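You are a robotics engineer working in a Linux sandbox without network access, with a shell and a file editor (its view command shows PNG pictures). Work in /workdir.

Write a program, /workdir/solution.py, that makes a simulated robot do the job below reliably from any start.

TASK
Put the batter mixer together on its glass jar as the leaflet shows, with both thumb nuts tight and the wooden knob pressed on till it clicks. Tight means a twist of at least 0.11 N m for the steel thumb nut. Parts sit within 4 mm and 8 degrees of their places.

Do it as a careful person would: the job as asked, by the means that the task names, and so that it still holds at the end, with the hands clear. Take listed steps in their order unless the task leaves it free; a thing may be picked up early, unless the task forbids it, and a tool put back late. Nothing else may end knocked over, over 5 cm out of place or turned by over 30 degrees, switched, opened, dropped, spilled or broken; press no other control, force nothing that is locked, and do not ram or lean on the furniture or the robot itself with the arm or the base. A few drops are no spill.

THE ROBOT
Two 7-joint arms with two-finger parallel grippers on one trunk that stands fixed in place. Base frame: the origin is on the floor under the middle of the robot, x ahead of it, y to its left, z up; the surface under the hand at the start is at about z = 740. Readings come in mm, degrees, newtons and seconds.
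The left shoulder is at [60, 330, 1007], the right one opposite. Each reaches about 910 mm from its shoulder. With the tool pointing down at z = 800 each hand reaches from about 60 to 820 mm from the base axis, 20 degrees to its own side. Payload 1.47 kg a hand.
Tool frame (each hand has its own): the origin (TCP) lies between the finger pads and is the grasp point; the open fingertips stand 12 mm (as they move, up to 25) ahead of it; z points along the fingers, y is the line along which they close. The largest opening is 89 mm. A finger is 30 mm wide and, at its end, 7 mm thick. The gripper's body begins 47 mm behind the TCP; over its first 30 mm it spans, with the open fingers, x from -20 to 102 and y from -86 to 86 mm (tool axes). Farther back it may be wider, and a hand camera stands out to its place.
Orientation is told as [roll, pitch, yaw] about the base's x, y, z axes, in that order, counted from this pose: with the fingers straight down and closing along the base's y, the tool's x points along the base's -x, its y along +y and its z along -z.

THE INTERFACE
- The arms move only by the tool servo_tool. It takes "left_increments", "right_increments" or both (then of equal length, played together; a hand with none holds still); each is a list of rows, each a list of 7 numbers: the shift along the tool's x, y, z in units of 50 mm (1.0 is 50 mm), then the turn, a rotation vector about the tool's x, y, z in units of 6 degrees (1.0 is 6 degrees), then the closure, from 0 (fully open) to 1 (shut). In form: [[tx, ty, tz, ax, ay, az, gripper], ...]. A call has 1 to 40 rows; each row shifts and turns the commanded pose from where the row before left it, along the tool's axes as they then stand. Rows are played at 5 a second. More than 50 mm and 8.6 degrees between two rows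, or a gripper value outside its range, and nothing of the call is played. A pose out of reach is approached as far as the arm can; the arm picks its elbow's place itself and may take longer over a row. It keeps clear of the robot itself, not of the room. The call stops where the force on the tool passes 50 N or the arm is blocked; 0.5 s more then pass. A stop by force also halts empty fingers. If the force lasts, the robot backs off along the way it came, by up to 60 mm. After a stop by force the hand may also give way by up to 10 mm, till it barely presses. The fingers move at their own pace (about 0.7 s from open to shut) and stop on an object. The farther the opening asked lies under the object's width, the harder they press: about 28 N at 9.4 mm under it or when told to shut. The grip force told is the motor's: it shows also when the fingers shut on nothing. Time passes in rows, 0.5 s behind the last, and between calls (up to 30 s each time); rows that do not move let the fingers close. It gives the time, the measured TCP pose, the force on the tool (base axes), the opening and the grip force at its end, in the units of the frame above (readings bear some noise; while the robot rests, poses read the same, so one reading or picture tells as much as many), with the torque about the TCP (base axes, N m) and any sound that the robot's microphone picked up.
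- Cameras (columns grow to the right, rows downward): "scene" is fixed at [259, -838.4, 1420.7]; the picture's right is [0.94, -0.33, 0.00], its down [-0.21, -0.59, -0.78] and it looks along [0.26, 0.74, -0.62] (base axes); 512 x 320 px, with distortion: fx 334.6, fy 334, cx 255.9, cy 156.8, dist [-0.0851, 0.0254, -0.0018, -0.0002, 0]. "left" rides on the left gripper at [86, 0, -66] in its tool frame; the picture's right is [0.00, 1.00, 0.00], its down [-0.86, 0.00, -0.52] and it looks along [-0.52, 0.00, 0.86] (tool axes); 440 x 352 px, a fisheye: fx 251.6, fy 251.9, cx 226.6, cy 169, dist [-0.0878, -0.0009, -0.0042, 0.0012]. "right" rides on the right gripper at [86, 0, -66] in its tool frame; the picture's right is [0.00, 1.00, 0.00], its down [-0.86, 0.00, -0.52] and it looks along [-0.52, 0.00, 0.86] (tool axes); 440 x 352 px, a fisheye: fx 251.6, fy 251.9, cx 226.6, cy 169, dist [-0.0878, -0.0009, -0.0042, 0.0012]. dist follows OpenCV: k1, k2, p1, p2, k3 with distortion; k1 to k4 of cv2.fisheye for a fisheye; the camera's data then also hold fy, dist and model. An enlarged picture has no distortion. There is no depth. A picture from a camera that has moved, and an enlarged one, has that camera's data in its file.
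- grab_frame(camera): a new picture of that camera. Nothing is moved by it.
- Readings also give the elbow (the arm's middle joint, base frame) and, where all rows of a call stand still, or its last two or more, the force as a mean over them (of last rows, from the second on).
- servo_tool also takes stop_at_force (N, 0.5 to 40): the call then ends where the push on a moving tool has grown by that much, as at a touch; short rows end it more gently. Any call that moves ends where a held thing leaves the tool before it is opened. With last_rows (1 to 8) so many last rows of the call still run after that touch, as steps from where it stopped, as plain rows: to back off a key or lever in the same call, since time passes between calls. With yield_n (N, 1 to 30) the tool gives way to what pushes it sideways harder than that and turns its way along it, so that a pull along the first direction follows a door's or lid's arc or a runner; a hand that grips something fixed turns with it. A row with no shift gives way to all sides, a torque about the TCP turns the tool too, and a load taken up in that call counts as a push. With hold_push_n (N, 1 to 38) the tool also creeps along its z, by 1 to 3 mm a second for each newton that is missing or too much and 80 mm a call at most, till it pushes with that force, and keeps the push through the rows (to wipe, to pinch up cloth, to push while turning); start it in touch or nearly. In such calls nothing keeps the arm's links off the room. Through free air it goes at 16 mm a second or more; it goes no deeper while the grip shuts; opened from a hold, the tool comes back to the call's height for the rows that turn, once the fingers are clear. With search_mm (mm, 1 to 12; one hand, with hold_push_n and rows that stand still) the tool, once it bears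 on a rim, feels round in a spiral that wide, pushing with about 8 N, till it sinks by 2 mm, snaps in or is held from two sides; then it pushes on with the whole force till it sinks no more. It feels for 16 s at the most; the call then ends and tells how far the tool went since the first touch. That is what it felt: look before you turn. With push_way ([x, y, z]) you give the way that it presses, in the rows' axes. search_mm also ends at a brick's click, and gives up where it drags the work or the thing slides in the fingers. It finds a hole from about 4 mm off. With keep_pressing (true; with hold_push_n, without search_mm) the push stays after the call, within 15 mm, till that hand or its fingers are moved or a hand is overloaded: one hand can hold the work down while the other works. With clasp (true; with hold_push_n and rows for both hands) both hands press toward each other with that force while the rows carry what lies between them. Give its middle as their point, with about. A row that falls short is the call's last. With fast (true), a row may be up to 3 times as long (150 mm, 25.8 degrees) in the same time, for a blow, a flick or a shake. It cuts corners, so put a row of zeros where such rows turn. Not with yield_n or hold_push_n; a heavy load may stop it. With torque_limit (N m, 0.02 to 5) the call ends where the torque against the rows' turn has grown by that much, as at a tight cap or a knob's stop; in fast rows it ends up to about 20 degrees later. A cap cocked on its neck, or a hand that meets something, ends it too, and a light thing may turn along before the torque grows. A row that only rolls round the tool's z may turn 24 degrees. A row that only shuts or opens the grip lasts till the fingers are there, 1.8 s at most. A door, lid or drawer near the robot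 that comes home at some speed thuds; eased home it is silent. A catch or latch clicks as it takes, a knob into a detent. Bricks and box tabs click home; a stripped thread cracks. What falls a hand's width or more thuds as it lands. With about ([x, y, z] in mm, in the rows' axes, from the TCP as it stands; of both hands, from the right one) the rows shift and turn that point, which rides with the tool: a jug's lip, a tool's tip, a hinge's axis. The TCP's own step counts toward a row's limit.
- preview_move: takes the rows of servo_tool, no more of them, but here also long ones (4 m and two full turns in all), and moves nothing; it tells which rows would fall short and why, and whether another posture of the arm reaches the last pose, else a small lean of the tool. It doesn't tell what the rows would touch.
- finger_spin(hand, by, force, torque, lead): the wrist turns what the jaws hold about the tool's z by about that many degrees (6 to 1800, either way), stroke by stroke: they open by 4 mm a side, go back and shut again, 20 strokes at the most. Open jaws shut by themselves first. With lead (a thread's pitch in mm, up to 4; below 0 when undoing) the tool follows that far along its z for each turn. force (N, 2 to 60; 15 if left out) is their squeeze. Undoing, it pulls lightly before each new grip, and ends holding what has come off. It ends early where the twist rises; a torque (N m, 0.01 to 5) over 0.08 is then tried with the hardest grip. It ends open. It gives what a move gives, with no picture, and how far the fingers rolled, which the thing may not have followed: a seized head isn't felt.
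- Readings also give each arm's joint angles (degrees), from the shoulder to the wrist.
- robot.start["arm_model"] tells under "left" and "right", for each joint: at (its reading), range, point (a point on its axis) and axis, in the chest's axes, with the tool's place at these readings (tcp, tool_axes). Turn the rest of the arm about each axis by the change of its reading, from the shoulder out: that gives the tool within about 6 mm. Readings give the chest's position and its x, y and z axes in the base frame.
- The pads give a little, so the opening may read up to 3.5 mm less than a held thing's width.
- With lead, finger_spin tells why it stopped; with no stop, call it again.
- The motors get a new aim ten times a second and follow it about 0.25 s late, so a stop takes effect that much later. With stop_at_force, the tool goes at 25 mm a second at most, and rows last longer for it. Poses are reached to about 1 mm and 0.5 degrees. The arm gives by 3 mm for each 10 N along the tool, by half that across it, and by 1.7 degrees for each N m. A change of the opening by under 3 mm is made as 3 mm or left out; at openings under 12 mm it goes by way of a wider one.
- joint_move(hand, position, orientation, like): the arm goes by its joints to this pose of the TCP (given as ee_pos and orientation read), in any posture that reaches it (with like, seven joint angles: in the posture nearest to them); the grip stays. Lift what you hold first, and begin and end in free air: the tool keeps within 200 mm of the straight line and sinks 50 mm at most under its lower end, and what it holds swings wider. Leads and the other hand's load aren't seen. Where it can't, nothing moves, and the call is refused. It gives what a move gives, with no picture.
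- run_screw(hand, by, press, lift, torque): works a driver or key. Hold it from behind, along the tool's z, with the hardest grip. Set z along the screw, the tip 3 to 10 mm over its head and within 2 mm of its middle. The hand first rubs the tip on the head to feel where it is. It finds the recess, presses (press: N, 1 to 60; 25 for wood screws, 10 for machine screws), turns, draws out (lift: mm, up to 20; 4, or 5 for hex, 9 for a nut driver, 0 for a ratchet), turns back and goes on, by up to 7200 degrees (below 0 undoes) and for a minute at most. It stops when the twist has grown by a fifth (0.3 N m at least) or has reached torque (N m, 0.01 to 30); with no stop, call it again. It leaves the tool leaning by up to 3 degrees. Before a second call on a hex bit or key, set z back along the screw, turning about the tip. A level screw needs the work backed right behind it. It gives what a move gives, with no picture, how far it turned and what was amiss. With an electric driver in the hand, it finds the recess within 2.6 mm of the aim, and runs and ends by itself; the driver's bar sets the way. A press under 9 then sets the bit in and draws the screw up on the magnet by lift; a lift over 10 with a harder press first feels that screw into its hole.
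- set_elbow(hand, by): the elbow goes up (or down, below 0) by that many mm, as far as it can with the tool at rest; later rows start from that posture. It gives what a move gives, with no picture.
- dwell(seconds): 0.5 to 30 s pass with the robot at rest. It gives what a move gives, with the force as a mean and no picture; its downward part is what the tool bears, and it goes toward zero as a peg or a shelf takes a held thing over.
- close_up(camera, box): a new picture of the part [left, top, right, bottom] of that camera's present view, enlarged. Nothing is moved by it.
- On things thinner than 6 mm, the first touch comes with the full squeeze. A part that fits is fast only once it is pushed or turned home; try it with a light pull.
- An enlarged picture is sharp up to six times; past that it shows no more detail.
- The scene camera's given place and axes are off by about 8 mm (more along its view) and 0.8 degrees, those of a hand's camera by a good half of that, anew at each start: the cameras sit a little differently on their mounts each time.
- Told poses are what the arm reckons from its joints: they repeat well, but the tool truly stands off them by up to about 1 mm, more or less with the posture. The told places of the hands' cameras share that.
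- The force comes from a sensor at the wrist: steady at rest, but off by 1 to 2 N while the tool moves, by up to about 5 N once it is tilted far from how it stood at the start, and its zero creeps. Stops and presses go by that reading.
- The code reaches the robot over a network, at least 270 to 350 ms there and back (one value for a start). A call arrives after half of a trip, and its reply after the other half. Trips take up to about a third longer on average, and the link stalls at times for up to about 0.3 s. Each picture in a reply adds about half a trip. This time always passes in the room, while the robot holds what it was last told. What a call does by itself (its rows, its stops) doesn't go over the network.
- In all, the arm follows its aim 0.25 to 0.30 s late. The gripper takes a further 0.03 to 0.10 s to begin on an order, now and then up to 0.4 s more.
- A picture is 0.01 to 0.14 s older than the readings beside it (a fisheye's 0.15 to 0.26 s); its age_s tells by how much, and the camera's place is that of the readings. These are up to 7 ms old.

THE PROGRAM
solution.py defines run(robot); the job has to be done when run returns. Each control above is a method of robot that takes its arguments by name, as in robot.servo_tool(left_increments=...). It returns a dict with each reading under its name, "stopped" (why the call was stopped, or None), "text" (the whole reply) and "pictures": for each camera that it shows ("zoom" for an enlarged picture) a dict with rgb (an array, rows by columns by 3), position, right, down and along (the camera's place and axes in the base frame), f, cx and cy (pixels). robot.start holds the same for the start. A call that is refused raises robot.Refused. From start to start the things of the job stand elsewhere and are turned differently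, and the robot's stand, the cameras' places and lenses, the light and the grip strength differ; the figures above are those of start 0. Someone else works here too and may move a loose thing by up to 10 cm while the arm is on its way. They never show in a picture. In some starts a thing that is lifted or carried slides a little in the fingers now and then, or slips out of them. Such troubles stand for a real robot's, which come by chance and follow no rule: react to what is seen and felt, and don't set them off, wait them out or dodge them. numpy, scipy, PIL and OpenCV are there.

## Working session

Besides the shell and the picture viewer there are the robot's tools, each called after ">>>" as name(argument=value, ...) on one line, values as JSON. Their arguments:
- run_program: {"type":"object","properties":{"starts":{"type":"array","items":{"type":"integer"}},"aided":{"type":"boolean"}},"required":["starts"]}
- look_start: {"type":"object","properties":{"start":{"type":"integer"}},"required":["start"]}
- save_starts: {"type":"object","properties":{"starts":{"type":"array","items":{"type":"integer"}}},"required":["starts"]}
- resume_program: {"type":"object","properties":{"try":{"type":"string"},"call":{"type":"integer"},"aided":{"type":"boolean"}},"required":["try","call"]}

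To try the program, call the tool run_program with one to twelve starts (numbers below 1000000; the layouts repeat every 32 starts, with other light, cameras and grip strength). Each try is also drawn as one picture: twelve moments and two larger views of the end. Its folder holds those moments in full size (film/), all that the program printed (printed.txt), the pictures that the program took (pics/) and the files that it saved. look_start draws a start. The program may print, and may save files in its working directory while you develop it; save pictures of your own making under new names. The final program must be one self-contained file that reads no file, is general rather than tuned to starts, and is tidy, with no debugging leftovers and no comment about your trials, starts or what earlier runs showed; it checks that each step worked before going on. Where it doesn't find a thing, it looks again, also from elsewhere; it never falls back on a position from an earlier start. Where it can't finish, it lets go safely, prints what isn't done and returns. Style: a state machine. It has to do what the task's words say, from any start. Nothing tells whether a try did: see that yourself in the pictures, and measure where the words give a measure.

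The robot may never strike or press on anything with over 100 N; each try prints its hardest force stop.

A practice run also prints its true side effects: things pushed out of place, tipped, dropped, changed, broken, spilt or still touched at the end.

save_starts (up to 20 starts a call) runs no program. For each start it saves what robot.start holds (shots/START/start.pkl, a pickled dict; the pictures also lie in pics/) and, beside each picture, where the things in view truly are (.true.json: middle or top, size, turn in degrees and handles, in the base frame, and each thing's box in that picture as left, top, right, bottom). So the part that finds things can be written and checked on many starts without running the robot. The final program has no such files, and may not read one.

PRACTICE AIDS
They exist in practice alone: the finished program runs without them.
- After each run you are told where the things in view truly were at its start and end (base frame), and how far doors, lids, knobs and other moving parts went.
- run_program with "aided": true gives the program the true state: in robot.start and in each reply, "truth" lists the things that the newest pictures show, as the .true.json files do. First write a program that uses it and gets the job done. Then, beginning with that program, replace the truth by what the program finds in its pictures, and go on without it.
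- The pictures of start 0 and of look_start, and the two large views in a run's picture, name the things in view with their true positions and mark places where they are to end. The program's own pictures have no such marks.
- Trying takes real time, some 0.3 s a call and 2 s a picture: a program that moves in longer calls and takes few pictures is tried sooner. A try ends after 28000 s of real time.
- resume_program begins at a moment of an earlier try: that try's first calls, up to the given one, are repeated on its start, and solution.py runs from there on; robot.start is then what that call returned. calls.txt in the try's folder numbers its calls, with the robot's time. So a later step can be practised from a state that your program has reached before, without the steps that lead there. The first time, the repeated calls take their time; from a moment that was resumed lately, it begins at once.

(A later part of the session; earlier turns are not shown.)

```bash
cd /workdir && cat src/35_survey.py src/40_kin.py src/42_hand.py src/43_world.py
```

```text
# ---------------------------------------------------------------- the table from above

MAP_CORNER, MAP_SIZE, MAP_PAD = np.array([110.0, -660.0]), (800, 1320), 80
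TILE_HALF = 160


def ramp(value, low, high):
    return np.clip((value - low) / (high - low), 0, 1)


def colour_evidence(colour, tone, wood):
    """From 0 to 1, how well each pixel has that colour, judged against the wood's."""
    red, yellow = tone[..., 1] - wood[1], tone[..., 2] - wood[2]
    not_green = ramp(red, -0.45, -0.3)
    if colour == "red":
        return ramp(red - 0.3 * np.maximum(yellow, 0), 0.12, 0.35)
    if colour == "green":
        return ramp(-red, 0.25, 0.45)
    if colour == "yellow":
        return ramp(yellow - 1.2 * red, 0.12, 0.4) * not_green
    if colour == "grey":
        return ramp(-yellow, 0.06, 0.22) * not_green * ramp(-red, -0.1, 0)
    return ramp(yellow, -0.25, -0.1) * ramp(-np.abs(red), -0.25, -0.15) * ramp(-yellow, -0.6, -0.4)


def map_xy():
    """The xy of the map's cells. It has a cell a millimetre, rows along x."""
    return np.moveaxis(np.mgrid[:MAP_SIZE[0], :MAP_SIZE[1]], 0, -1) + MAP_CORNER


def footprint(points, margin):
    """The map's cells that lie under some points, or within a margin of them."""
    hull = cv2.convexHull(np.round(points[:, :2] - MAP_CORNER).astype(np.int32)[:, ::-1].copy())
    cells = cv2.fillConvexPoly(np.zeros(MAP_SIZE, np.uint8), hull, 1)
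    return cv2.polylines(cells, [hull], True, 1, 2 * margin) > 0


@functools.cache
def top_stencils(kind):
    """For each way that a part may lie: its edge points from above, points inside it and points round it."""
    stencils = []
    for R in kind.lies:
        shape, T = kind.plain, pose(-R @ kind.core, R)
        eye = apply(inv(T), [0.01, 0.02, 400])
        edges = shape.edges[shape.outline(eye)]
        edges = edges[~shape.hides(eye, edges[:, 0])]
        points, along = apply(T, edges[:, 0]), edges[:, 1] @ R.T
        low = np.abs(points[:, 2]) < 24
        parts = [stencil(points[low][:, [1, 0]] + MAP_PAD, along[low][:, :2] * [1, -1], 60)]
        body = np.zeros((2 * MAP_PAD, 2 * MAP_PAD), np.uint8)
        for corners in np.round(apply(T, shape.triangles)[..., [1, 0]] + MAP_PAD).astype(np.int32):
            cv2.fillConvexPoly(body, corners, 1)
        depth, away = cv2.distanceTransform(body, cv2.DIST_L2, 3), cv2.distanceTransform(1 - body, cv2.DIST_L2, 3)
        for layer, cells, count in ((8, depth > 2, 20), (9, (away > 7) & (away < 9), 10)):
            cells = np.argwhere(cells)
            cells = cells[np.linspace(0, len(cells) - 1, count).astype(int)]
            parts.append(np.column_stack([np.full(count, layer), cells]))
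        stencils.append(parts)
    return stencils


class Survey:
    """Pictures of the table, each of the tile round an (x, y), and where in them things seem to lie."""

    def __init__(self, views, table):
        self.views, self.table = views, table
        self.level = table + 22
        self.wood = {name: np.median([np.median(view.tone[::8, ::8], axis=(0, 1))
                                      for view in views.values() if view.name == name], axis=0)
                     for name in {view.name for view in views.values()}}

    def flats(self, z):
        """For each tile: its view, its slice of the map, its tones at that height and which of them it shows."""
        for tile, view in self.views.items():
            low = np.maximum(np.array(tile) - TILE_HALF - MAP_CORNER, 0).astype(int)
            high = np.minimum(np.array(tile) + TILE_HALF - MAP_CORNER, MAP_SIZE).astype(int)
            part = np.s_[low[0]:high[0], low[1]:high[1]]
            xy = np.moveaxis(np.mgrid[part], 0, -1) + MAP_CORNER
            pixels = view.project(np.dstack([xy, np.full(xy.shape[:2], z)]))
            yield view, part, sample(view.tone, pixels), view.inside(pixels, 1)

    def colour_map(self, colour, z):
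        evidence = np.zeros(MAP_SIZE, np.float32)
        for view, part, tone, seen in self.flats(z):
            evidence[part] = np.maximum(evidence[part], colour_evidence(colour, tone, self.wood[view.name]) * seen)
        return evidence

    def edge_map(self, z, spread):
        edges = np.zeros((8, *MAP_SIZE), np.float32)
        for _, part, tone, seen in self.flats(z):
            edges[(slice(None), *part)] = np.maximum(edges[(slice(None), *part)], edge_maps(tone, spread) * seen)
        return edges

    def edges(self):
        return self.edge_map(self.level, 1)

    def spots(self, kind, allowed):
        """The places where a kind of part may lie, as (score, xy, rotation), the likeliest first."""
        colour = self.colour_map(kind.colour, self.level)
        maps = np.concatenate([self.edges, [cv2.dilate(colour, np.ones((3, 3))), 1 - colour * (kind.colour != "wood")]])
        maps = np.pad((maps * 255).astype(np.uint8), ((0, 0), (MAP_PAD, MAP_PAD), (MAP_PAD, MAP_PAD)))
        left, top, width, height = cv2.boundingRect(allowed.astype(np.uint8))
        best, which = np.zeros((height, width), np.float32), np.zeros((height, width), int)
        for i, parts in enumerate(top_stencils(kind)):
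            edge, inside, around = (slide(maps[:, top:, left:], points, height, width) for points in parts)
            score = edge * (0.3 + 0.7 * inside) * (0.6 + 0.4 * around)
            which[score > best] = i
            best = np.maximum(best, score)
        best *= allowed[top:top + height, left:left + width]
        while best.max() > 0:
            row, column = np.unravel_index(best.argmax(), best.shape)
            yield float(best[row, column]), MAP_CORNER + [top + row, left + column], kind.lies[which[row, column]]
            cv2.circle(best, (int(column), int(row)), int(max(20, 0.55 * kind.radius)), 0, -1)

    def examine(self, kind, spot):
        """A spot of a small part, judged again by fitting the part's shape to it."""
        score, xy, _ = spot
        view = self.views[min(self.views, key=lambda tile: np.abs(xy - tile).max())]
        fit, T = identify([view], kind, np.array([*xy, self.level]), (12, 12, 0))
        return 0.3 * score + 0.7 * fit, apply(T, kind.core)[:2], T[:3, :3]

    def board(self, jar):
        """Pose of the top of the board on which the jar stands."""
        top = self.table + BOARD_THICK
        shape, reach = Shape(8).hole(square(2, 0) * [*BOARD_HALF, 1]), 140
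        pad = int(norm(BOARD_HALF)) + reach
        maps = np.pad((self.edge_map(top, 3) * 255).astype(np.uint8), ((0, 0), (pad, pad), (pad, pad)))
        found = []
        for yaw in np.arange(-15, 15.1, 0.5):
            R = turn(Z, yaw)
            cells = (shape.edges[:, 0] @ R.T)[:, :2] + jar[:2] - MAP_CORNER + pad - reach
            points = stencil(cells[:, ::-1], (shape.edges[:, 1] @ R.T)[:, :2] * [1, -1], 250)
            score = cv2.GaussianBlur(slide(maps, points, 2 * reach, 2 * reach), (0, 0), 2)
            shift = np.array(np.unravel_index(score.argmax(), score.shape)) - reach
            found.append((score.max(), pose([*(jar[:2] + shift), top], R)))
        T = max(found, key=first)[1]
        return refine(list(self.views.values()), shape, T, (4, 3, 2, 1.5), Prior(T, [5, 5, 0.1, 0.01, 0.01, 1]))[1]

    def leaflet(self, board):
        """Pose of the leaflet behind the board, from the middle of its lower edge with x up the sheet, or None."""
        paper = (self.colour_map("grey", self.table) > 0.5).astype(np.uint8)
        paper = cv2.morphologyEx(paper, cv2.MORPH_OPEN, np.ones((13, 13)))
        local = (map_xy() - board[:2, 3]) @ board[:2, :2]
        paper[(local[..., 0] < BOARD_HALF[0] - 20) | (np.abs(local[..., 1]) > BOARD_HALF[1])] = 0
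        count, labels, stats, _ = cv2.connectedComponentsWithStats(paper)
        wide = [i for i in range(1, count) if stats[i, cv2.CC_STAT_WIDTH] > 150]
        if not wide:
            return None
        hull = cv2.convexHull(np.argwhere(np.isin(labels, wide)).astype(np.int32))
        hull = cv2.approxPolyDP(hull, 5, True)[:, 0] + MAP_CORNER
        sides = [(a, b) for a, b in zip(hull, np.roll(hull, -1, axis=0)) if abs(b[1] - a[1]) > 150]
        if not sides:
            return None
        a, b = sorted(min(sides, key=lambda side: side[0][0] + side[1][0]), key=lambda end: end[1])
        T = pose([*(a + b) / 2, self.table], turn(Z, bearing(b - a) - 90) @ turn(Y, LEAFLET_LEAN - 90))
        grid = np.array([[[up, along, 0] for up in range(5, 80, 5)] for along in range(-450, 451)])
        white = np.zeros(grid.shape[:2])
        for view in self.views.values():
            pixels = view.project(apply(T, grid))
            evidence = colour_evidence("grey", sample(view.tone, pixels), self.wood[view.name])
            white = np.maximum(white, evidence * view.inside(pixels))
        T = T @ pose([0, np.convolve(white.mean(1), np.ones(LEAFLET_WIDTH), "same").argmax() - 450, 0])
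        shape = Shape(6).hole((square(1, 0) + [0.5, 0, 0]) * [LEAFLET_HEIGHT, LEAFLET_WIDTH, 1])
        return refine(list(self.views.values()), shape, T, (10, 8, 6, 4, 3, 2), Prior(T, [3, 20, 6, 2, 0.3, 1]))[1]


# ---------------------------------------------------------------- kinematics

class Chain:
    """Forward and inverse kinematics of one arm, from the robot's own description."""

    def __init__(self, model, chest):
        self.at = np.array(model["at"])
        self.low, self.high = np.array(model["range"]).T
        self.points = apply(chest, model["point"])
        self.axes = unit(np.array(model["axis"]) @ chest[:3, :3].T)
        self.tool = chest @ pose(model["tcp"], frame(model["tool_axes"][2], model["tool_axes"][0]))
        self.shoulder = self.points[1]
        self.span = norm(self.points[3] - self.shoulder) + norm(self.points[4] - self.points[3])
        self.wrist = apply(inv(self.tool), self.points[5])

    def forward(self, q):
        """Tool pose, and the joints' points and axes."""
        R, p = np.eye(3), np.zeros(3)
        points, axes = np.empty((7, 3)), np.empty((7, 3))
        for i, change in enumerate(np.radians(q - self.at)):
            points[i], axes[i] = R @ self.points[i] + p, R @ self.axes[i]
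            R = R @ cv2.Rodrigues(self.axes[i] * change)[0]
            p = points[i] - R @ self.points[i]
        return pose(p, R) @ self.tool, points, axes

    def strain(self, q):
        """How awkward a posture is, and the slope of that."""
        easy = np.array([20, 10, 0, 95, 0, 75, 0])
        weight = np.array([0.3, 0.3, 0.8, 0.3, 0.3, 0.3, 0.1]) / 90 ** 2
        over = np.maximum(q - self.high + 35, 0) - np.maximum(self.low + 35 - q, 0)
        cost = weight @ (q - easy) ** 2 + over @ over / 25 ** 2
        return cost, 2 * weight * (q - easy) + 2 * over / 25 ** 2

    def slack(self, T):
        """How much farther the arm could stretch at a pose of the tool."""
        x, y, z = apply(inv(T), self.shoulder)
        return self.span - np.hypot(np.hypot(x, y) - norm(self.wrist[:2]), z - self.wrist[2])

    def descend(self, T, q, relax=True):
        """Posture for T found from q, or None. With relax the elbow is eased on the way."""
        q = np.array(q, float)
        for step in range(60):
            now, points, axes = self.forward(q)
            error = np.r_[(T[:3, 3] - now[:3, 3]) / 300,
                          cv2.Rodrigues(T[:3, :3] @ now[:3, :3].T)[0].ravel()]
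            J = np.vstack([np.cross(axes, now[:3, 3] - points).T / 300, axes.T])
            back = J.T @ np.linalg.inv(J @ J.T + (1e-4 + 0.02 * min(error @ error, 1)) * np.eye(6))
            dq = np.degrees(back @ error)
            if relax and step < 40:
                dq -= np.clip((np.eye(7) - back @ J) @ self.strain(q)[1] * 1500, -6, 6)
            if norm(error) < 1e-3 and np.abs(dq).max() < 0.3:
                return q
            q = np.clip(q + dq * min(1, 25 / np.abs(dq).max()), self.low + 4, self.high - 4)
        return None

    def postures(self, T):
        """Postures that reach T with the elbow up."""
        wrist = T[:3, 3] - 200 * T[:3, 2] - self.shoulder
        swing = bearing(wrist) * self.axes[0, 2]
        found = []
        for roll, bend in ((0, 75), (70, 75), (-70, 75), (0, -40)):
            q = np.array([swing, 15, 0, 95, roll, bend, 0], float)
            now = self.forward(q)
            spin = bearing(now[0][:3, :3].T @ T[:3, 0]) * np.sign(now[2][6] @ now[0][:3, 2])
            for q[6] in {np.clip(spin, -160, 160), np.clip(spin - 360 * np.sign(spin), -160, 160)}:
                if abs(wrap(q[6] - spin)) < 60:
                    end = self.descend(T, q)
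                    if end is not None and all(np.abs(end - f).max() > 15 for f in found):
                        found.append(end)
        return [q for q in found if self.forward(q)[1][3, 2] > self.shoulder[2] + 20]


# ---------------------------------------------------------------- the hand's own shape

FULL_GAP, PAD_HALF = 88.8, 15


def tip_length(gap):
    """How far the fingertips stand ahead of the TCP."""
    return float(np.interp(gap, [0, 8, 22, 36, 53, 71, 89], [24.2, 25, 25, 24.4, 22.4, 18.3, 12.3]))


class Hand:
    """One half of the hand as boxes in the tool frame, with the jaws at some gap."""

    def __init__(self, gap):
        h, t = gap / 2, tip_length(gap - 12)
        boxes = np.array([
            (-15, 15, h, h + 7, t - 7, t), (-15, 15, h, h + 14, t - 40, t - 7), (-15, 15, h, h + 22, t - 55, t - 38),
            (-16, 16, -1, min(h + 52, 88), -80, t - 52), (-24, 24, -1, 55, -77, -45), (-41, 41, -1, 55, -160, -74),
            (-59, -28, -1, 21, -120, -64), (66, 116, -1, 21, -104, -51), (30, 85, -1, 15, -125, -76),
            (-50, 50, -1, 50, -270, -160)], float)
        self.low, self.high = boxes[:, ::2], boxes[:, 1::2]
        grid = np.array(list(itertools.product(np.linspace(0, 1, 5), (0, 1), (0, 0.5, 1))))
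        half = (self.low[:, None] + grid * (self.high - self.low)[:, None]).reshape(-1, 3)
        self.points = np.vstack([half, half * [1, -1, 1]])

    def distance(self, points):
        """Distance from the hand of each of some points in the tool frame."""
        folded = np.column_stack([points[:, 0], np.abs(points[:, 1]), points[:, 2]])[:, None]
        outside = np.maximum(np.maximum(self.low - folded, folded - self.high), 0)
        return np.sqrt((outside ** 2).sum(2).min(1))


@functools.cache
def whole_hand(gap):
    return Hand(gap)


def hand(gap):
    return whole_hand(round(gap))


@functools.cache
def finger_shape():
    return Shape(50).solid([square(1, z) * [2 * PAD_HALF + 2, 18, 1] + [0, 9, 0] for z in (-70, 0.7)])


def finger_screens(tool, gap):
    return [(finger_shape(), tool @ pose(R=turn(Z, side)) @ pose([0, gap / 2 + 0.6, tip_length(gap)]))
            for side in (0, 180)]


# ---------------------------------------------------------------- what stands where

TABLE_HEIGHT, SURVEY_DOUBT = 740.0, 6.0


class Trouble(Exception):
    """A step did not work out as planned."""


class Lost(Trouble):
    """Something is not where it was thought to be."""


class Thing:
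    """A part at a pose, which may be off by `doubt` mm."""

    def __init__(self, kind, T, doubt=0.0):
        self.kind, self.T, self.doubt = kind, T, doubt

    @property
    def core(self):
        return apply(self.T, self.kind.core)

    @property
    def cloud(self):
        return apply(self.T, self.kind.cloud)


class World:
    def __init__(self):
        self.table, self.board, self.sheet = TABLE_HEIGHT, None, np.zeros((0, 3))
        self.loose, self.built, self.arms = [], {}, []

    def inside_board(self, points):
        """How far inside the board's outline some points lie."""
        local = (points[..., :2] - self.board[:2, 3]) @ self.board[:2, :2]
        return (BOARD_HALF - np.abs(local)).min(-1)

    def support(self, points, margin=0.0):
        """Height of the board or the table under some points."""
        if self.board is None:
            return self.table + BOARD_THICK
        return self.table + BOARD_THICK * (self.inside_board(points) > -margin)

    def headroom(self, points):
        """Height of some points over the board or the table."""
        return points[..., 2] - self.support(points, 3.0)

    def resting(self, kind, xy, R):
        """Pose of a part that rests with its core over xy."""
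        T = pose([*xy, 0] - R @ kind.core, R)
        return shifted(T, Z * (self.support(np.array(xy)) - apply(T, kind.cloud)[:, 2].min()))

    def set_leaflet(self, T):
        if T is not None:
            ups, alongs = np.linspace(0, LEAFLET_HEIGHT, 34), np.linspace(-0.5, 0.5, 48) * LEAFLET_WIDTH
            self.sheet = apply(T, [[up, along, 0] for up in ups for along in alongs])

    def things(self):
        return self.loose + list(self.built.values())

    def top(self):
        """Height of the tallest thing, the leaflet aside."""
        return max([thing.cloud[:, 2].max() for thing in self.things()], default=self.table + 200)

    def free_spots(self, radius, count):
        """Places on the board with room for a part, well within reach of both arms."""
        grid = np.array(list(itertools.product(*[np.arange(-half, half, 10.0) for half in BOARD_HALF], [0])))
        spots = apply(self.board, grid)[:, :2]
        taken = np.vstack([self.sheet] + [thing.cloud for thing in self.things()])
        room = np.minimum(cKDTree(taken[:, :2]).query(spots)[0], self.inside_board(spots) + 20) - radius
        reach = np.array([np.linalg.norm(spots - arm.chain.shoulder[:2], axis=1) for arm in self.arms])
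        cost = np.maximum(65 - room, 0) / 10 + np.maximum(reach.max(0) - 560, 0) / 25 + 99 * (room < 18)
        found = []
        for _ in range(count):
            found.append((cost.min(), spots[cost.argmin()]))
            cost[np.linalg.norm(spots - found[-1][1], axis=1) < 70] = 999
        return found


class Obstacles:
    """What one arm has to keep clear of just now."""

    def __init__(self, world, arm, without=None):
        self.world = world
        groups = [(world.sheet, 8.0)] + [(thing.cloud, thing.doubt) for thing in world.things() if thing is not without]
        for other in world.arms:
            if arm is not None and other is not arm:
                groups.append((apply(other.tool, hand(other.gap).points), 5.0))
                groups.append((other.load(other.tool), 1.0))
        self.points = np.vstack([points for points, _ in groups])
        self.doubt = np.concatenate([np.full(len(points), doubt) for points, doubt in groups])
        self.tree = cKDTree(self.points)

    def from_hand(self, T, gap):
        """Least distance between the hand and the things; up to 30 mm."""
        local = apply(inv(T), self.points)
        near = (np.abs(local - [29, 0, -122]) < [120, 120, 180]).all(1)
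        return float((hand(gap).distance(local[near]) - self.doubt[near]).min(initial=30))

    def under_hand(self, T, gap):
        return float(self.world.headroom(apply(T, hand(gap).points)).min())

    def from_points(self, points):
        """Least distance between some points and the things; up to 100 mm."""
        distance, index = self.tree.query(points, distance_upper_bound=100)
        near = np.isfinite(distance)
        return float((distance[near] - self.doubt[index[near]]).min(initial=100))
```

```bash
cd /workdir && cat src/45_arm.py src/60_grasp.py
```

```text
# ---------------------------------------------------------------- one arm

TOOL_AT_REST = np.diag([-1.0, 1.0, -1.0])
JOINT_MARGIN, LEAST_SLACK, TOUCH = 8, 8, 5


class Refusal(Trouble):
    """The robot would not take a call."""


class Link:
    """The robot and its latest readings."""

    def __init__(self, robot):
        self.robot, self.reply, self.picture, self.sounds = robot, dict(robot.start), None, ""

    def call(self, control, **arguments):
        try:
            reply = getattr(self.robot, control)(**arguments)
        except self.robot.Refused as refusal:
            raise Refusal(f"{control} was refused: {refusal}") from refusal
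        self.reply.update(reply)
        self.picture = reply["pictures"].get("zoom")
        self.sounds += f" {reply['heard']}" if "heard" in reply else ""
        return reply["stopped"]


class Arm:
    """Moves one hand clear of the things in the world, and looks with its camera."""

    def __init__(self, link, name, world, dice):
        start = link.reply
        self.link, self.name, self.world, self.dice = link, name, world, dice
        self.chain = Chain(start["arm_model"][name], pose(start["chest position"], np.array(start["chest axes"]).T))
        self.lens, self.correction = start["pictures"][name], np.eye(4)
        self.mount = inv(self.tool) @ camera_pose(self.lens)
        self.home = pose([330, 1.45 * self.chain.shoulder[1], 1100], downward(0))
        self.aim, self.closure = self.tool, 0.0
        self.held, self.grip, self.width = None, None, 0.0
        self.postures = {}

    def read(self, key):
        return np.array(self.link.reply[f"{self.name}_{key}"], float)

    @property
    def tool(self):
        R = Rotation.from_euler("xyz", self.read("orientation"), degrees=True).as_matrix()
        return pose(self.read("ee_pos"), R @ TOOL_AT_REST)

    @property
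    def gap(self):
        return float(self.read("finger_gap"))

    def load(self, T):
        """Points of the held part, with the tool at T."""
        return np.zeros((0, 3)) if self.held is None else apply(T @ self.grip, self.held.kind.cloud[::3])

    # -- what can be reached

    def posture(self, T):
        """The easiest posture that reaches T, or None."""
        if self.chain.slack(T) < LEAST_SLACK:
            return None
        key = (*np.round(T[:3, 3] / 8), *np.round(T[:3, :3].ravel() * 12))
        if key not in self.postures:
            found = [q for q in self.chain.postures(T) if self.within_limits(q, JOINT_MARGIN + 6)]
            self.postures[key] = min(found, key=lambda q: self.chain.strain(q)[0], default=None)
        return self.postures[key]

    def within_limits(self, q, margin):
        return (q > self.chain.low + margin).all() and (q < self.chain.high - margin).all()

    def forearm_room(self, obstacles, q):
        elbow, wrist, _, flange = self.chain.forward(q)[1][3:]
        points = np.vstack([np.linspace(elbow, wrist, 8), np.linspace(wrist, flange, 3)])
        return min(obstacles.from_points(points), self.world.headroom(points).min()) - 60

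    def effort(self, obstacles, T):
        """How hard T is for the arm; infinite if it is out of reach."""
        q = self.posture(T)
        if q is None or self.forearm_room(obstacles, q) < 10:
            return np.inf
        return self.chain.strain(q)[0] + max(0, 45 - self.chain.slack(T)) / 15

    def room(self, obstacles, T):
        """Least distance of the hand at T, and of what it holds, from anything."""
        load = self.load(T)
        return min(obstacles.from_hand(T, self.gap), obstacles.under_hand(T, self.gap),
                   obstacles.from_points(load), self.world.headroom(load).min(initial=30))

    def follow(self, obstacles, A, q, B):
        """Posture in which the straight way from A to B ends, or None if it is not free."""
        need = min(12, self.room(obstacles, A), self.room(obstacles, B)) - 1
        for T in between(A, B, int(max(norm(B[:3, 3] - A[:3, 3]) / 15, turn_between(A, B) / 6)) + 1):
            q = self.chain.descend(T, q, relax=False)
            if q is None or not self.within_limits(q, JOINT_MARGIN):
                return None
            if self.room(obstacles, T) < need or self.forearm_room(obstacles, q) < 5:
                return None
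        return q

    def raised(self, T, extra):
        """T, lifted till the hand and its load are well over everything that stands on the table."""
        lowest = np.vstack([apply(T, hand(self.gap).points), self.load(T)])[:, 2].min()
        T = shifted(T, Z * max(0, self.world.top() + 55 + extra - lowest))
        for _ in range(6):
            if self.chain.slack(T) < 3 * LEAST_SLACK:
                T = shifted(T, 15 * unit((self.chain.shoulder - T[:3, 3]) * [1, 1, 0]))
        return T

    def route(self, T):
        """The legs of a free way to T, each a pose and, if it is gone by the joints, a posture."""
        obstacles, here, q = Obstacles(self.world, self), self.tool, self.read("joint angles")
        best = self.posture(T)
        if best is None:
            raise Trouble(f"the {self.name} arm does not reach there")

        def easy(end):
            return end is not None and self.chain.strain(end)[0] < self.chain.strain(best)[0] + 0.5

        if easy(self.follow(obstacles, here, q, T)):
            return [(T, None)]
        for extra in (0, 60, 120):
            up, over = self.raised(here, extra), self.raised(T, extra)
            q_up = q if norm(up - here) < 3 else self.follow(obstacles, here, q, up)
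            q_over = self.chain.descend(over, best)
            if q_up is None:
                up, q_up = here, q
            if q_over is None or self.follow(obstacles, over, q_over, T) is None:
                continue
            across = self.follow(obstacles, up, q_up, over)
            if across is not None and easy(self.follow(obstacles, over, across, T)):
                return [(up, None), (over, None), (T, None)]
            need = min(20, self.room(obstacles, up), self.room(obstacles, over)) - 1
            if all(self.room(obstacles, self.chain.forward(step)[0]) >= need for step in np.linspace(q_up, q_over, 30)):
                return [(up, None), (over, q_over), (T, None)]
        raise Trouble(f"no free way for the {self.name} arm")

    # -- moves

    def call(self, control, **arguments):
        """Work a control of this arm, and see that it has not lost what it holds."""
        stopped = self.link.call(control, **arguments)
        if self.held is not None and self.gap < 1.5:
            name, self.held, self.aim = self.held.kind.name, None, self.tool
            raise Lost(f"the {name} slipped out of the fingers")
        return stopped

    def go(self, T, gap=None):
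        """Take the hand to T through free air; empty jaws are first set to a gap."""
        if self.held is None and gap is not None and abs(self.gap - gap) > 3:
            self.jaws(gap)
        for leg, q in self.route(T):
            if q is not None:
                self.swing(leg, q)
            elif norm(leg[:3, 3] - self.aim[:3, 3]) > 1 or turn_between(leg, self.aim) > 0.4:
                self.line(leg)
            self.aim = self.tool
            if norm(self.aim[:3, 3] - leg[:3, 3]) > 10 or turn_between(self.aim, leg) > 4:
                raise Trouble(f"the {self.name} hand did not get where it was sent")

    def swing(self, T, q):
        """Go to T by the joints. If the robot will not, lead the tool along the same way."""
        angles = Rotation.from_matrix(T[:3, :3] @ TOOL_AT_REST).as_euler("xyz", degrees=True)
        try:
            self.call("joint_move", hand=self.name, position=T[:3, 3].tolist(), orientation=angles.tolist(),
                      like=q.tolist())
        except Refusal:
            way = [self.chain.forward(step)[0] for step in np.linspace(self.read("joint angles"), q, 7)[1:-1]]
            any(self.line(S) for S in (*way, T))

    def line(self, *targets, step=25.0, rest=1, **options):
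        """Move the commanded pose straight to each target in turn. Gives the reason if the move was stopped."""
        poses = [self.aim]
        for T in targets:
            count = max(norm(T[:3, 3] - poses[-1][:3, 3]) / step, turn_between(poses[-1], T) / min(7, 1 + step / 2))
            poses += between(poses[-1], T, min(int(count) + 1, 41 - rest - len(poses)))
        moves = [inv(A) @ B for A, B in zip(poses, poses[1:])] + [np.eye(4)] * rest
        rows = [[*(move[:3, 3] / 50), *(rotvec(move[:3, :3]) / 6), self.closure] for move in moves]
        stopped = self.call("servo_tool", **{f"{self.name}_increments": np.round(rows, 7).tolist()}, **options)
        self.aim = self.tool if stopped else poses[-1]
        return stopped

    def settle(self, T):
        """Bring the hand, which is near T, right onto it. Gives the offset of the commanded pose."""
        for _ in range(3):
            if norm(T[:3, 3] - self.tool[:3, 3]) > 0.25 or turn_between(T, self.tool) > 0.15:
                self.line(T @ inv(self.tool) @ self.aim, step=4, rest=2)
        return self.aim @ inv(self.tool)

    def lower(self, T):
        """Lower the hand gently to T, or till it touches something. Gives how far over T it is then."""
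        if self.aim[2, 3] - T[2, 3] < 50 or not self.line(shifted(T, 25 * Z), step=4, rest=0, stop_at_force=TOUCH):
            self.line(T, step=1.5, stop_at_force=TOUCH)
        return self.tool[2, 3] - T[2, 3]

    def sink(self, T, near):
        """Lower the hand to within `near` of T; wherever it lands on a rim, try again close by."""
        if self.lower(T) < near:
            return True
        for shift in np.vstack([ring(0.8, 0, n=6), ring(1.6, 0, n=8, phase=20)]):
            lift = self.tool[2, 3] - T[2, 3] + 2.5
            self.line(shifted(self.aim, 2.5 * Z), shifted(T, shift + lift * Z), step=1.5)
            if self.lower(shifted(T, shift)) < near:
                return True
        return False

    def bear_down(self, T, force, enough=lambda: False):
        """Lower the hand onto what is at T and press on it, up to that force. Gives the force reached."""
        free, pressed = self.read("force")[2], 0.0
        self.lower(T)
        while pressed < force and self.aim[2, 3] > T[2, 3] - 1.2 * force - 5 and not enough():
            if self.line(shifted(self.aim, -min(3, 0.6 + (force - pressed) / 5) * Z), step=1, rest=2):
                break
            pressed = self.read("force")[2] - free
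        return pressed

    @contextlib.contextmanager
    def leaning(self, T, force):
        """Keep the shut fingers pressed down on what is at T; they come and go along their own length."""
        hover = shifted(T, 15 * Z)
        self.go(hover @ pose([0, 0, -70]), 0)
        try:
            self.line(hover, step=6, stop_at_force=2 * TOUCH)
            if self.bear_down(self.settle(shifted(T, 8 * Z)) @ T, force) < force or abs(self.tool[2, 3] - T[2, 3]) > 7:
                raise Trouble(f"the {self.name} fingers did not come to rest on the mixer")
            yield
        finally:
            self.line(hover, hover @ pose([0, 0, -70]), step=6)

    def jaws(self, gap):
        self.closure = float(np.clip(1 - gap / FULL_GAP, 0, 1))
        self.link.call("servo_tool", **{f"{self.name}_increments": [[0.0] * 6 + [self.closure]]})

    def spin(self, degrees, torque):
        """Screw what is between the jaws on or off. Gives whether the twist reached that torque."""
        stopped = self.call("finger_spin", hand=self.name, by=degrees, lead=float(np.copysign(THREAD_PITCH, degrees)),
                            torque=torque)
        self.aim, self.closure = self.tool, 1 - self.gap / FULL_GAP
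        return "torque asked for" in (stopped or "")

    # -- looking

    def look(self, point, radius):
        """Enlarged picture of the ball round a point."""
        local = apply(inv(self.tool @ self.mount @ self.correction), point)
        flat = local[:2] / local[2]
        half = radius / local[2] * np.sqrt(1 + flat ** 2)
        rim = lens_project(self.lens, np.array([[*(flat + half * s), 1] for s in ((-1, 0), (0, -1), (1, 0), (0, 1))]))
        size = np.array(self.lens["rgb"].shape[1::-1])
        low, high = np.clip(rim.min(0), 0, size - 20), np.clip(rim.max(0), 20, size)
        self.link.call("close_up", camera=self.name, box=[*low.tolist(), *high.tolist()])
        screens = [(thing.kind.shape, thing.T) for thing in self.world.built.values()]
        for arm in self.world.arms:
            screens += finger_screens(arm.tool, arm.gap)
            if arm.held is not None:
                screens.append((arm.held.kind.shape, arm.tool @ arm.grip))
        return View(self.link.picture, self.name, self.tool @ self.mount, self.correction, screens)

    def tour(self, point, radius, count, variety=0.0):
        """Go to so many places from which a thing shows from different sides, and yield at each."""
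        if self.held is None and self.gap < FULL_GAP - 3:
            self.jaws(FULL_GAP)
        obstacles, earlier = Obstacles(self.world, self), []
        sight = turn(Y, 0 if self.held is None else 22) @ self.mount[:3, 2]
        for i in range(count):
            distance = 150 + 1.3 * radius + 90 * variety * (i % 2)
            options = []
            for side, tilt in itertools.product(range(0, 360, 30), (-32, -20, 0, 20, 32)):
                R = downward(side, angle(sight, Z) + tilt)
                way, T = R @ sight, pose(point - R @ (distance * sight + self.mount[:3, 3]), R)
                back = next((d for d in range(0, 161, 20) if self.room(obstacles, shifted(T, -d * way)) > 20), None)
                if back is None:
                    continue
                T = shifted(T, -back * way)
                clear = obstacles.from_points(point - np.outer(np.arange(radius + 30, distance, 10), way))
                cost = back / 50 + max(0, 25 - clear) / 6 + turn_between(self.tool, T) / 90 + abs(abs(tilt) - 20) / 40
                cost += max(0, 45 - min([angle(way, w) for w, _ in earlier], default=45)) / 6
                cost += variety * max(0, 70 - min([turn_between(T, S) for _, S in earlier], default=70)) / 10
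                options.append((cost + 0.6 * self.dice.random(), way, T))
            options.sort(key=first)
            reachable = ((cost + self.effort(obstacles, T), way, T) for cost, way, T in options)
            best = list(itertools.islice((option for option in reachable if option[0] < np.inf), 5))
            if not best:
                raise Trouble(f"the {self.name} camera gets no view")
            _, way, T = min(best, key=first)
            self.go(T)
            earlier.append((way, T))
            yield


# ---------------------------------------------------------------- grasps

SPARE, TIGHT_SPARE, RELEASE_SPARE, APPROACH = 5.5, 2.5, 3.5, 45


class Grasp:
    """The tool's pose T on a part that is `width` wide there. With `fits` the fingers end over its seat."""

    def __init__(self, T, width, cost, fits):
        self.T, self.width, self.cost, self.fits = T, width, cost, fits


class Hold:
    """A place where the jaws can take a part across its axis, between two heights.

    widths: the part's width for each bearing of the tool. floor: how low the fingers may reach.
    """

    def __init__(self, widths, low, high, floor, pitches, at=(0, 0), offsets=(-12, -6, 0, 6, 12)):
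        middle, line = np.array([*at, (low + high) / 2]), np.linspace(-0.5, 0.5, 21) * (high - low)
        self.grasps, groups = [], []
        for group, (pitch, offset, side) in enumerate(itertools.product(pitches, offsets, widths)):
            R = downward(side, pitch)
            for bite in np.arange(-3, 19, 1.0):
                covered = (np.abs(line * R[2, 0] - offset) < PAD_HALF - 2) & (bite - line * R[2, 2] > 0.7)
                overlap = covered.mean() * (high - low)
                if overlap > 4:
                    tip = middle + R @ [offset, 0, bite]
                    cost = 5 * max(0, 1 - overlap / min(high - low, 16)) + 0.12 * (18 - bite) + 0.06 * abs(offset)
                    self.grasps.append(Grasp(pose(tip - R[:, 2] * tip_length(widths[side]), R), widths[side], cost,
                                             tip[2] - PAD_HALF * abs(R[2, 0]) >= floor))
                    groups.append(group)
        self.groups = np.array(groups)
        self.costs = np.array([grasp.cost for grasp in self.grasps])
        self.fits = np.array([grasp.fits for grasp in self.grasps])
        self.poses = np.array([grasp.T for grasp in self.grasps])
        self.corners = np.array([apply(grasp.T, [[x, y * (grasp.width / 2 + out), tip_length(grasp.width)]
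                                                 for x in (-PAD_HALF, PAD_HALF) for y in (-1, 1) for out in (0, SPARE + 7)])
                                 for grasp in self.grasps])

    def usable(self, T, world, fitting):
        """The deepest grasp of each group that comes from above and keeps the fingertips off the table."""
        up = T[2, :3] @ self.poses[:, :3, :3]
        good = (up[:, 2] < -0.52) & (np.abs(up[:, 1]) < 0.42) & (self.fits | (not fitting))
        good &= world.headroom(apply(T, self.corners)).min(1) > 1.6
        order = np.flatnonzero(good)[np.argsort(self.costs[good])]
        return [self.grasps[i] for i in order[np.unique(self.groups[order], return_index=True)[1]]]


@functools.cache
def holds(name):
    """The holds of a kind of part; it is fitted by the first and picked up by the last."""
    def around(width, count, phase=0.0):
        return {phase + 360 * i / count: width for i in range(count)}

    steep, any_way = range(-30, 31, 15), range(-135, 136, 15)
    if name == "beater":
        cage = {side: 31.3 if side % 90 else 43.2 for side in range(0, 360, 45)}
        return [Hold(around(6, 4), 108, 122, 106.5, steep, offsets=(-6, 0, 6)),
                Hold(cage, 32, 58, 0, [*range(-120, -59, 15), *range(60, 121, 15)])]
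    return [Hold(*{
        "plate": (around(10, 24), 8, 26, 8, steep, AXLE),
        "brass gear": (around(24.8, BRASS_TEETH, BRASS_PHASE + 90 + 180 / BRASS_TEETH), 0, GEAR_THICK, 1.8, any_way),
        "red gear": (around(18, 24), 14, 36, 18, range(-90, 91, 15)),
        "bridge": (around(28, 2), 0, BRIDGE_THICK, 1.5, steep),
        "thumb nut": (around(NUT_WIDTH, 12, 15), NUT_COLLAR, NUT_THICK, 2, any_way),
        "crank": (around(22, 2), 0, CRANK_THICK, 1.8, range(-45, 46, 15), (-8, 0)),
        "knob": (around(25, 24), 21, 31, 4, any_way),
    }[name])]


def tilt_cost(T):
    return (angle(T[:3, 2], -Z) / 28) ** 2


def cramp_cost(room):
    return 0.5 * max(0, 7 - room) + 2 * max(0, 2 - room)


def plan_pick(world, arms, thing, hold, onward, fitting):
    """The best (cost, arm, grasp, gap) for picking a part up, or None. onward(arm, grasp) is the cost of what follows."""
    obstacles, options, found = Obstacles(world, None, thing), [], []
    for grasp in hold.usable(thing.T, world, fitting):
        T = thing.T @ grasp.T
        if max(arm.chain.slack(T) for arm in arms) < LEAST_SLACK:
            continue
        for spare, cost in ((SPARE, 0), (TIGHT_SPARE, 2)):
            gap = grasp.width + 2 * spare
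            room = min(obstacles.from_hand(T @ pose([0, 0, -back]), gap) for back in (0, APPROACH / 2, APPROACH))
            free = obstacles.under_hand(T, gap) > 1.2 and hand(gap).distance(apply(inv(grasp.T), thing.kind.cloud)).min() > 1.5
            if room > 0.3 and free:
                options.append((cost + grasp.cost + tilt_cost(T) + 8 * T[2, 1] ** 2 + cramp_cost(room), grasp, gap))
            if room > 3:
                break
    for cost, grasp, gap in sorted(options, key=first):
        if len(found) >= 16 or found and cost > min(plan[0] for plan in found):
            break
        T = thing.T @ grasp.T
        for arm in arms:
            if arm.chain.slack(T) >= LEAST_SLACK:
                total = cost + onward(arm, grasp) + 0.5 * arm.dice.random()
                total += arm.effort(obstacles, T) if total < np.inf else 0
                if total < np.inf and arm.posture(T @ pose([0, 0, -APPROACH])) is not None:
                    found.append((total, arm, grasp, gap))
    return min(found, key=first, default=None)


def best_landing(arm, obstacles, options, width, rise):
    """The best (cost, pose) among some for the tool to set a part down at; (inf, None) if none will do."""
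    gap, best, tried = max(width + 2 * RELEASE_SPARE, 15), (np.inf, None), 0
    options = [(cost + tilt_cost(T), T) for cost, T in options if T[2, 2] < -0.52 and arm.chain.slack(T) >= LEAST_SLACK]
    for cost, T in sorted(options, key=first):
        if cost > best[0] or tried >= 12:
            break
        room = min(obstacles.from_hand(S, gap) for S in (T, shifted(T, Z * rise / 2), T @ pose([0, 0, -20])))
        if room > 0.7 and arm.posture(shifted(T, Z * rise)) is not None:
            tried += 1
            best = min(best, (cost + cramp_cost(room) + arm.effort(obstacles, T), T), key=first)
    return best


def rest_options(world, spots, kind, grip, width):
    """(cost, pose) of the tool for laying a part down so that it is easier to take again."""
    upright = 180 - np.degrees(np.arctan2(grip[0, 2], grip[2, 2]))
    tilts = {"beater": {98: 0, 70: 6, 50: 12}, "knob": {0: 0, 80: 3}}.get(kind.name, {0: 0, 30: 3, 90: 12})
    options = []
    for (cost, spot), side, tilt, sign in itertools.product(spots, range(0, 360, 30), tilts, (-1, 1)):
        lean = wrap(upright + sign * tilt)
        if abs(lean) < 58 and (tilt or sign > 0):
            rest = world.resting(kind, spot, downward(side, lean) @ grip[:3, :3])
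            T = rest @ inv(grip)
            drop = max(0, 1.5 - world.headroom(apply(T, hand(width + 2 * RELEASE_SPARE).points)).min())
            facing = angle(rest[:3, 2] * [1, 1, 0], -X) / 30 * (tilt >= 80 and kind.name != "beater")
            if drop < 10:
                options.append((cost + tilts[tilt] + 0.5 * drop + facing, shifted(T, Z * drop)))
    return options
```

```bash
cd /workdir && sed -n 1,290p src/70_job.py
```

```text
# ---------------------------------------------------------------- the job

class Step:
    """One step of the leaflet: a part goes on the point `at` of the part named `on`.

    height: where it ends over the jar's foot. rise: from how far above that it is lowered.
    spins: the turns at which it fits. over: other parts that it passes over. socket: its point that goes on.
    travel: the last of the way, which it has to be screwed or pressed.
    """

    def __init__(self, label, kind, on, at, height, rise, spins, over=(), socket=(0, 0), travel=0):
        self.label, self.kind, self.on, self.at, self.height, self.rise = label, kind, on, at, height, rise
        self.spins, self.over, self.socket, self.travel = spins, over, socket, travel


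DECK = JAR_HEIGHT + PLATE_TOP
QUARTERS = (0, 90, 180, 270)
STEPS = [
    *[Step(f"beater {i + 1}", "beater", "jar", (*at, SOCKET_TOP), SOCKET_FLOOR, 114, QUARTERS)
      for i, at in enumerate(SHAFTS)],
    Step("plate", "plate", "jar", (0, 0, JAR_HEIGHT), JAR_HEIGHT, 40, (0,), ("beater 1", "beater 2")),
    *[Step(f"brass gear {i + 1}", "brass gear", f"beater {i + 1}", (0, 0, BEATER_LENGTH - 6), DECK, 28, QUARTERS)
      for i in range(2)],
    Step("red gear", "red gear", "plate", (*AXLE, AXLE_TOP), DECK, 32, QUARTERS),
    Step("bridge", "bridge", "plate", (*AXLE, STUD_TOP), JAR_HEIGHT + SPACER_TOP, 51, (0, 180)),
    *[Step(f"thumb nut {i + 1}", "thumb nut", "plate", (*at, STUD_TOP), JAR_HEIGHT + SPACER_TOP + BRIDGE_THICK, 24,
           range(0, 360, 30), travel=7) for i, at in enumerate(POSTS)],
    Step("crank", "crank", "red gear", (0, 0, RED_TOP - 3), DECK + HUB_TOP, 26, QUARTERS, socket=(-CRANK_ARM, 0)),
    Step("knob", "knob", "crank", (CRANK_ARM, 0, CRANK_PIN_TOP), DECK + HUB_TOP + CRANK_THICK, 26, range(0, 360, 15),
         travel=12),
]
TILES = {"left": (500, 250, 0), "right": (-500, -250)}
SURVEY_SHIFTS = ((0, 0), (-70, 90), (20, -90))
SMALL_TURNS = attitudes([0], 1, (0, -4, 4, -8, 8))
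GOOD_FIT, MOST_TROUBLES = 0.42, 10
TIGHT, TIGHT_UNHELD, STEADYING, HARDEST_PUSH = 0.2, 0.16, 10, 40


class Job:
    """The state machine. Each state is a method that returns the next one."""

    def __init__(self, robot):
        self.link, self.world, dice = Link(robot), World(), np.random.default_rng(0)
        self.arms = self.world.arms = [Arm(self.link, name, self.world, dice) for name in ("left", "right")]
        self.todo, self.troubles = list(STEPS), 0
        self.surveys, self.calibrated, self.refuted = 0, set(), []
        self.part = self.arm = self.grasp = self.opening = self.onward = None
        self.fastened, self.doubts = None, 0

    def run(self):
        state = self.survey
        while state is not None:
            state = self.advance(state)

    def advance(self, state):
        try:
            return state()
        except Trouble as trouble:
            return self.recover(trouble)

    @property
    def step(self):
        return self.todo[0]

    def use(self, arm):
        """Get the other arm out of the way."""
        for other in self.arms:
            if other is not arm and norm(other.tool[:3, 3] - other.home[:3, 3]) > 10:
                other.go(other.home)
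        return arm

    def nearest_arm(self, thing):
        return min(self.arms, key=lambda arm: norm((thing.core - arm.chain.shoulder)[:2]))

    # -- finding things

    def survey(self):
        """Photograph the whole table and take stock of what lies on it."""
        shift, views = SURVEY_SHIFTS[self.surveys % len(SURVEY_SHIFTS)], {}
        self.surveys += 1
        for arm in self.arms:
            self.use(arm)
            for row, y in enumerate(TILES[arm.name]):
                for x in (265, 515, 765)[::1 - 2 * (row % 2)]:
                    eye = np.array([np.clip(x + shift[0], 400, 600), np.clip(y + shift[1], -450, 450), 1160.0])
                    R = downward(0, 16 + np.degrees(np.arctan2(x - eye[0], 400)))
                    arm.go(pose(eye - R @ arm.mount[:3, 3], R), FULL_GAP)
                    views[x, y] = arm.look(np.array([x, y, self.world.table + 20]), 155)
        self.take_stock(Survey(views, self.world.table))
        return self.calibrate

    def likeliest(self, survey, kind, allowed, count):
        """The best few spots for a kind of part. A spot that has proved empty before counts for less."""
        spots = list(itertools.islice(survey.spots(kind, allowed), count + 4))
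        if kind.radius < 25:
            spots = [survey.examine(kind, spot) for spot in spots]
        spots = [(score * 0.6 ** sum(name == kind.name and norm(xy - at) < 15 for name, at in self.refuted), xy, R)
                 for score, xy, R in spots]
        best = []
        for spot in sorted(spots, key=first, reverse=True):
            if all(norm(spot[1] - other[1]) > 15 for other in best):
                best.append(spot)
        return best[:count]

    def take_stock(self, survey):
        world, xy = self.world, map_xy()
        allowed = (np.abs(xy[..., 0] - 520) < 280) & (np.abs(xy[..., 1]) < 450)
        if len(world.built) < 2:
            _, at, R = self.likeliest(survey, kit()["jar"], allowed, 1)[0]
            world.built["jar"] = Thing(kit()["jar"], pose([*at, world.table + BOARD_THICK], R), SURVEY_DOUBT)
        if world.board is None:
            world.board = survey.board(world.built["jar"].core)
            world.set_leaflet(survey.leaflet(world.board))
        allowed = (world.inside_board(xy) > -160) & ((xy - world.board[:2, 3]) @ world.board[:2, 0] > -230)
        if len(world.sheet):
            allowed &= ~footprint(np.vstack([world.sheet, world.sheet + [400, 0, 0]]), 8)
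        allowed &= ~footprint(world.built["jar"].cloud, 4)
        wanted = collections.Counter([step.kind for step in self.todo] + ["stand"] * 2)
        wanted.subtract(arm.held.kind.name for arm in self.arms if arm.held is not None)
        world.loose = [thing for thing in world.loose if thing.kind.name == "rails"]
        for name, kind in kit().items():
            for score, at, R in self.likeliest(survey, kind, allowed, wanted[name]) if wanted[name] > 0 else ():
                if score > (0.5 if name == "stand" else 0.15):
                    world.loose.append(Thing(kind, world.resting(kind, at, R), SURVEY_DOUBT))
                    allowed &= ~footprint(world.loose[-1].cloud, 6)

    def calibrate(self):
        """Find out how each hand's camera sits on its mount, from a flat part seen from all sides."""
        for arm in self.arms:
            if arm.name in self.calibrated:
                continue
            flat = [thing for thing in self.world.loose if thing.kind.name in ("plate", "bridge")]
            if not flat:
                raise Lost("neither the plate nor the bridge was found")
            thing = min(flat, key=lambda thing: norm((thing.core - arm.chain.shoulder)[:2]))
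            kind, views, seen = thing.kind, [], []
            for _ in self.use(arm).tour(thing.core, kind.radius, 8, variety=1.0):
                view = arm.look(thing.core, kind.radius + 20)
                score, T = recognise([view], kind, thing.core, (18, 18, 0))
                if score > GOOD_FIT:
                    views.append(view)
                    seen.append(T)
            if len(views) < 5:
                self.refute(thing)
            correction, T, stray = calibrate(views, kind, seen)
            if stray > 1.2 or agreement(views, kind.shape, T) < GOOD_FIT:
                raise Lost(f"the {arm.name} camera's views of the {kind.name} do not agree")
            arm.correction = correction
            self.calibrated.add(arm.name)
            self.measured(thing, T)
        return self.choose

    def refute(self, thing):
        self.refuted.append((thing.kind.name, thing.core[:2]))
        raise Lost(f"the {thing.kind.name} is not where it seemed to be")

    def measured(self, thing, T):
        """Take note of a loose part's pose from a close look."""
        if thing.kind.name == "knob":
            T = pose(T[:3, 3], frame(T[:3, 2], Z if abs(T[2, 2]) < 0.99 else X))
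        thing.T, thing.doubt = T, 0.0
        on_rails = thing.kind.name == "bridge" and T[2, 3] - self.world.support(T[:3, 3]) > 5
        if on_rails and all(other.kind.name != "rails" for other in self.world.loose):
            self.world.loose.append(Thing(kit()["rails"], T))

    def choose(self):
        """Decide what to work on."""
        if not self.todo:
            return self.finish
        for arm in self.arms:
            if arm.held is not None:
                self.arm, self.part = arm, arm.held
                return self.onward
        if self.step.label in self.world.built:
            return self.check
        parts = [thing for thing in self.world.loose if thing.kind.name == self.step.kind]
        if not parts:
            raise Lost(f"no {self.step.kind} was found")
        self.part = parts[0] if self.part not in parts else self.part
        return self.find

    def find(self):
        """Measure the part, and the things close beside it, from two sides."""
        part, arm = self.part, self.use(self.nearest_arm(self.part))
        tree = cKDTree(part.cloud)
        views = {thing: [] for thing in self.world.loose
                 if thing is part or thing.doubt and tree.query(thing.cloud)[0].min() < 35}
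        for _ in arm.tour(part.core, part.kind.radius, 2):
            for thing in views:
                views[thing].append(arm.look(thing.core, thing.kind.radius + 18))
        for thing in views:
            score, T = identify(views[thing], thing.kind, thing.core)
            if score > GOOD_FIT:
                self.measured(thing, T)
            elif thing is part:
                self.refute(part)
        return self.plan

    def inspect(self, arm, labels):
        """Measure the mixer as far as it is built, and some of its parts closely. Gives how well each of them shows."""
        built = self.world.built
        base = built.get("plate", built["jar"])
        close, wide = {label: [] for label in labels if built[label] is not base}, []
        for _ in self.use(arm).tour(apply(built["jar"].T, [0, 0, DECK if "plate" in built else 70]), 80, 2):
            wide.append(arm.look(apply(base.T, [0, 0, 10 if "plate" in built else 60]), 88))
            for label in close:
                close[label].append(arm.look(*self.showing(built[label])))
        score, T = seek(wide, base.kind, Prior(base.T, (5, 5, 2, 0.5, 0.5, 5)), SMALL_TURNS)
        if score < 1.3 * GOOD_FIT or base.doubt:
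            score, T = max((score, T), recognise(wide, base.kind, base.core, (14, 14, 3)), key=first)
        if score < GOOD_FIT:
            raise Lost(f"the {base.kind.name} is not where it was")
        move, scores = T @ inv(base.T), dict.fromkeys(labels, score)
        for thing in built.values():
            thing.T, thing.doubt = move @ thing.T, 0.0
        for label, views in close.items():
            scores[label], built[label].T = self.locate(views, label)
        return scores

    def locate(self, views, label):
        """(agreement, pose) of a part of the mixer that is about in its place."""
        part, step = self.world.built[label], next(step for step in STEPS if step.label == label)
        goal = min(self.goals(step), key=lambda goal: turn_between(goal, part.T))
        T = pose(goal[:3, 3] + np.clip(part.T[2, 3] - goal[2, 3], 0, step.travel) * Z, turn(Z, bearing(part.T[:3, 0])))
        if part.kind.name == "beater" and "plate" not in self.world.built:
            leans = [turn(heading(side), lean) for lean in (1.2, 2.4) for side in range(0, 360, 45)]
            return track(views, part.kind, Prior(T, (0.7, 0.7, 1, 3, 3, 10)), 1.5, leans)
        if part.kind.name == "beater":
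            return track(views, part.kind, Prior(T, (0.7, 0.7, 1, 0.3, 0.3, 10)), 2, SMALL_TURNS)
        return seek(views, part.kind, Prior(T, (1.5, 1.5, 2, 2, 2, 10)), SMALL_TURNS)

    def showing(self, thing):
        """Middle and radius of what shows of a part of the mixer."""
        if thing.kind.name == "beater" and "plate" in self.world.built:
            return apply(thing.T, [0, 0, BEATER_LENGTH - 8]), 20
        return thing.core, thing.kind.radius + 8

    # -- planning

    def goals(self, step):
        """The poses at which the step's part may end."""
        anchor = self.world.built[step.on].T
        place = [*apply(anchor, step.at)[:2], self.world.built["jar"].T[2, 3] + step.height]
        goals = [pose(place, turn(Z, bearing(anchor[:3, 0]) + spin)) @ pose([*-np.array(step.socket), 0])
                 for spin in step.spins]
        if step.kind == "crank":
            return [min(goals, key=lambda goal: goal[:3, 0] @ self.world.built["plate"].T[:3, 1])]
        return goals

    def fitting(self, arm, obstacles, grip, width):
        """(cost, pose) of the tool for fitting the part with this grip."""
        options = [(0, goal @ inv(grip)) for goal in self.goals(self.step)]
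        return best_landing(arm, obstacles, options, width, self.step.rise)

    def parking(self, arm, obstacles, spots, grip, width):
        """(cost, pose) of the tool for laying the part down with this grip."""
        return best_landing(arm, obstacles, rest_options(self.world, spots, self.part.kind, grip, width), width, 30)

    def shaft_grasp(self, arm):
        """(cost, grasp) with which an arm can stand a beater in its socket."""
        obstacles, hold = Obstacles(self.world, None, self.part), holds("beater")[0]
        grasps = [grasp for grasp in hold.usable(self.goals(self.step)[0], self.world, True) if grasp.T[1, 1] > 0.9]
        return min(((grasp.cost + self.fitting(arm, obstacles, inv(grasp.T), grasp.width)[0], grasp)
                    for grasp in grasps), key=first)

    def other(self, arm):
        return self.arms[1 - self.arms.index(arm)]

    def plan(self):
        """Choose the arm and the grasp. A part that no grasp takes to its place is first laid down elsewhere."""
        part, world = self.part, self.world
        obstacles, hold = Obstacles(world, None, part), holds(part.kind.name)[-1]
        if part.kind.name == "beater":
            costs = {arm: self.shaft_grasp(self.other(arm))[0] for arm in self.arms}
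            plan, self.onward = plan_pick(world, self.arms, part, hold, lambda arm, _: costs[arm], False), self.hand_over
        else:
            plan, self.onward = plan_pick(world, self.arms, part, hold, lambda arm, grasp: self.fitting(
                arm, obstacles, inv(grasp.T), grasp.width)[0], True), self.fit
        if plan is None:
            spots = world.free_spots(part.kind.radius, 3)
            plan, self.onward = plan_pick(world, self.arms, part, hold, lambda arm, grasp: self.parking(
                arm, obstacles, spots, inv(grasp.T), grasp.width)[0], False), self.park
        if plan is None:
            self.part = None
            world.loose.append(world.loose.pop(world.loose.index(part)))
            raise Trouble(f"no grasp reaches the {part.kind.name}")
        _, self.arm, self.grasp, self.opening = plan
        return self.pick

    # -- handling
```

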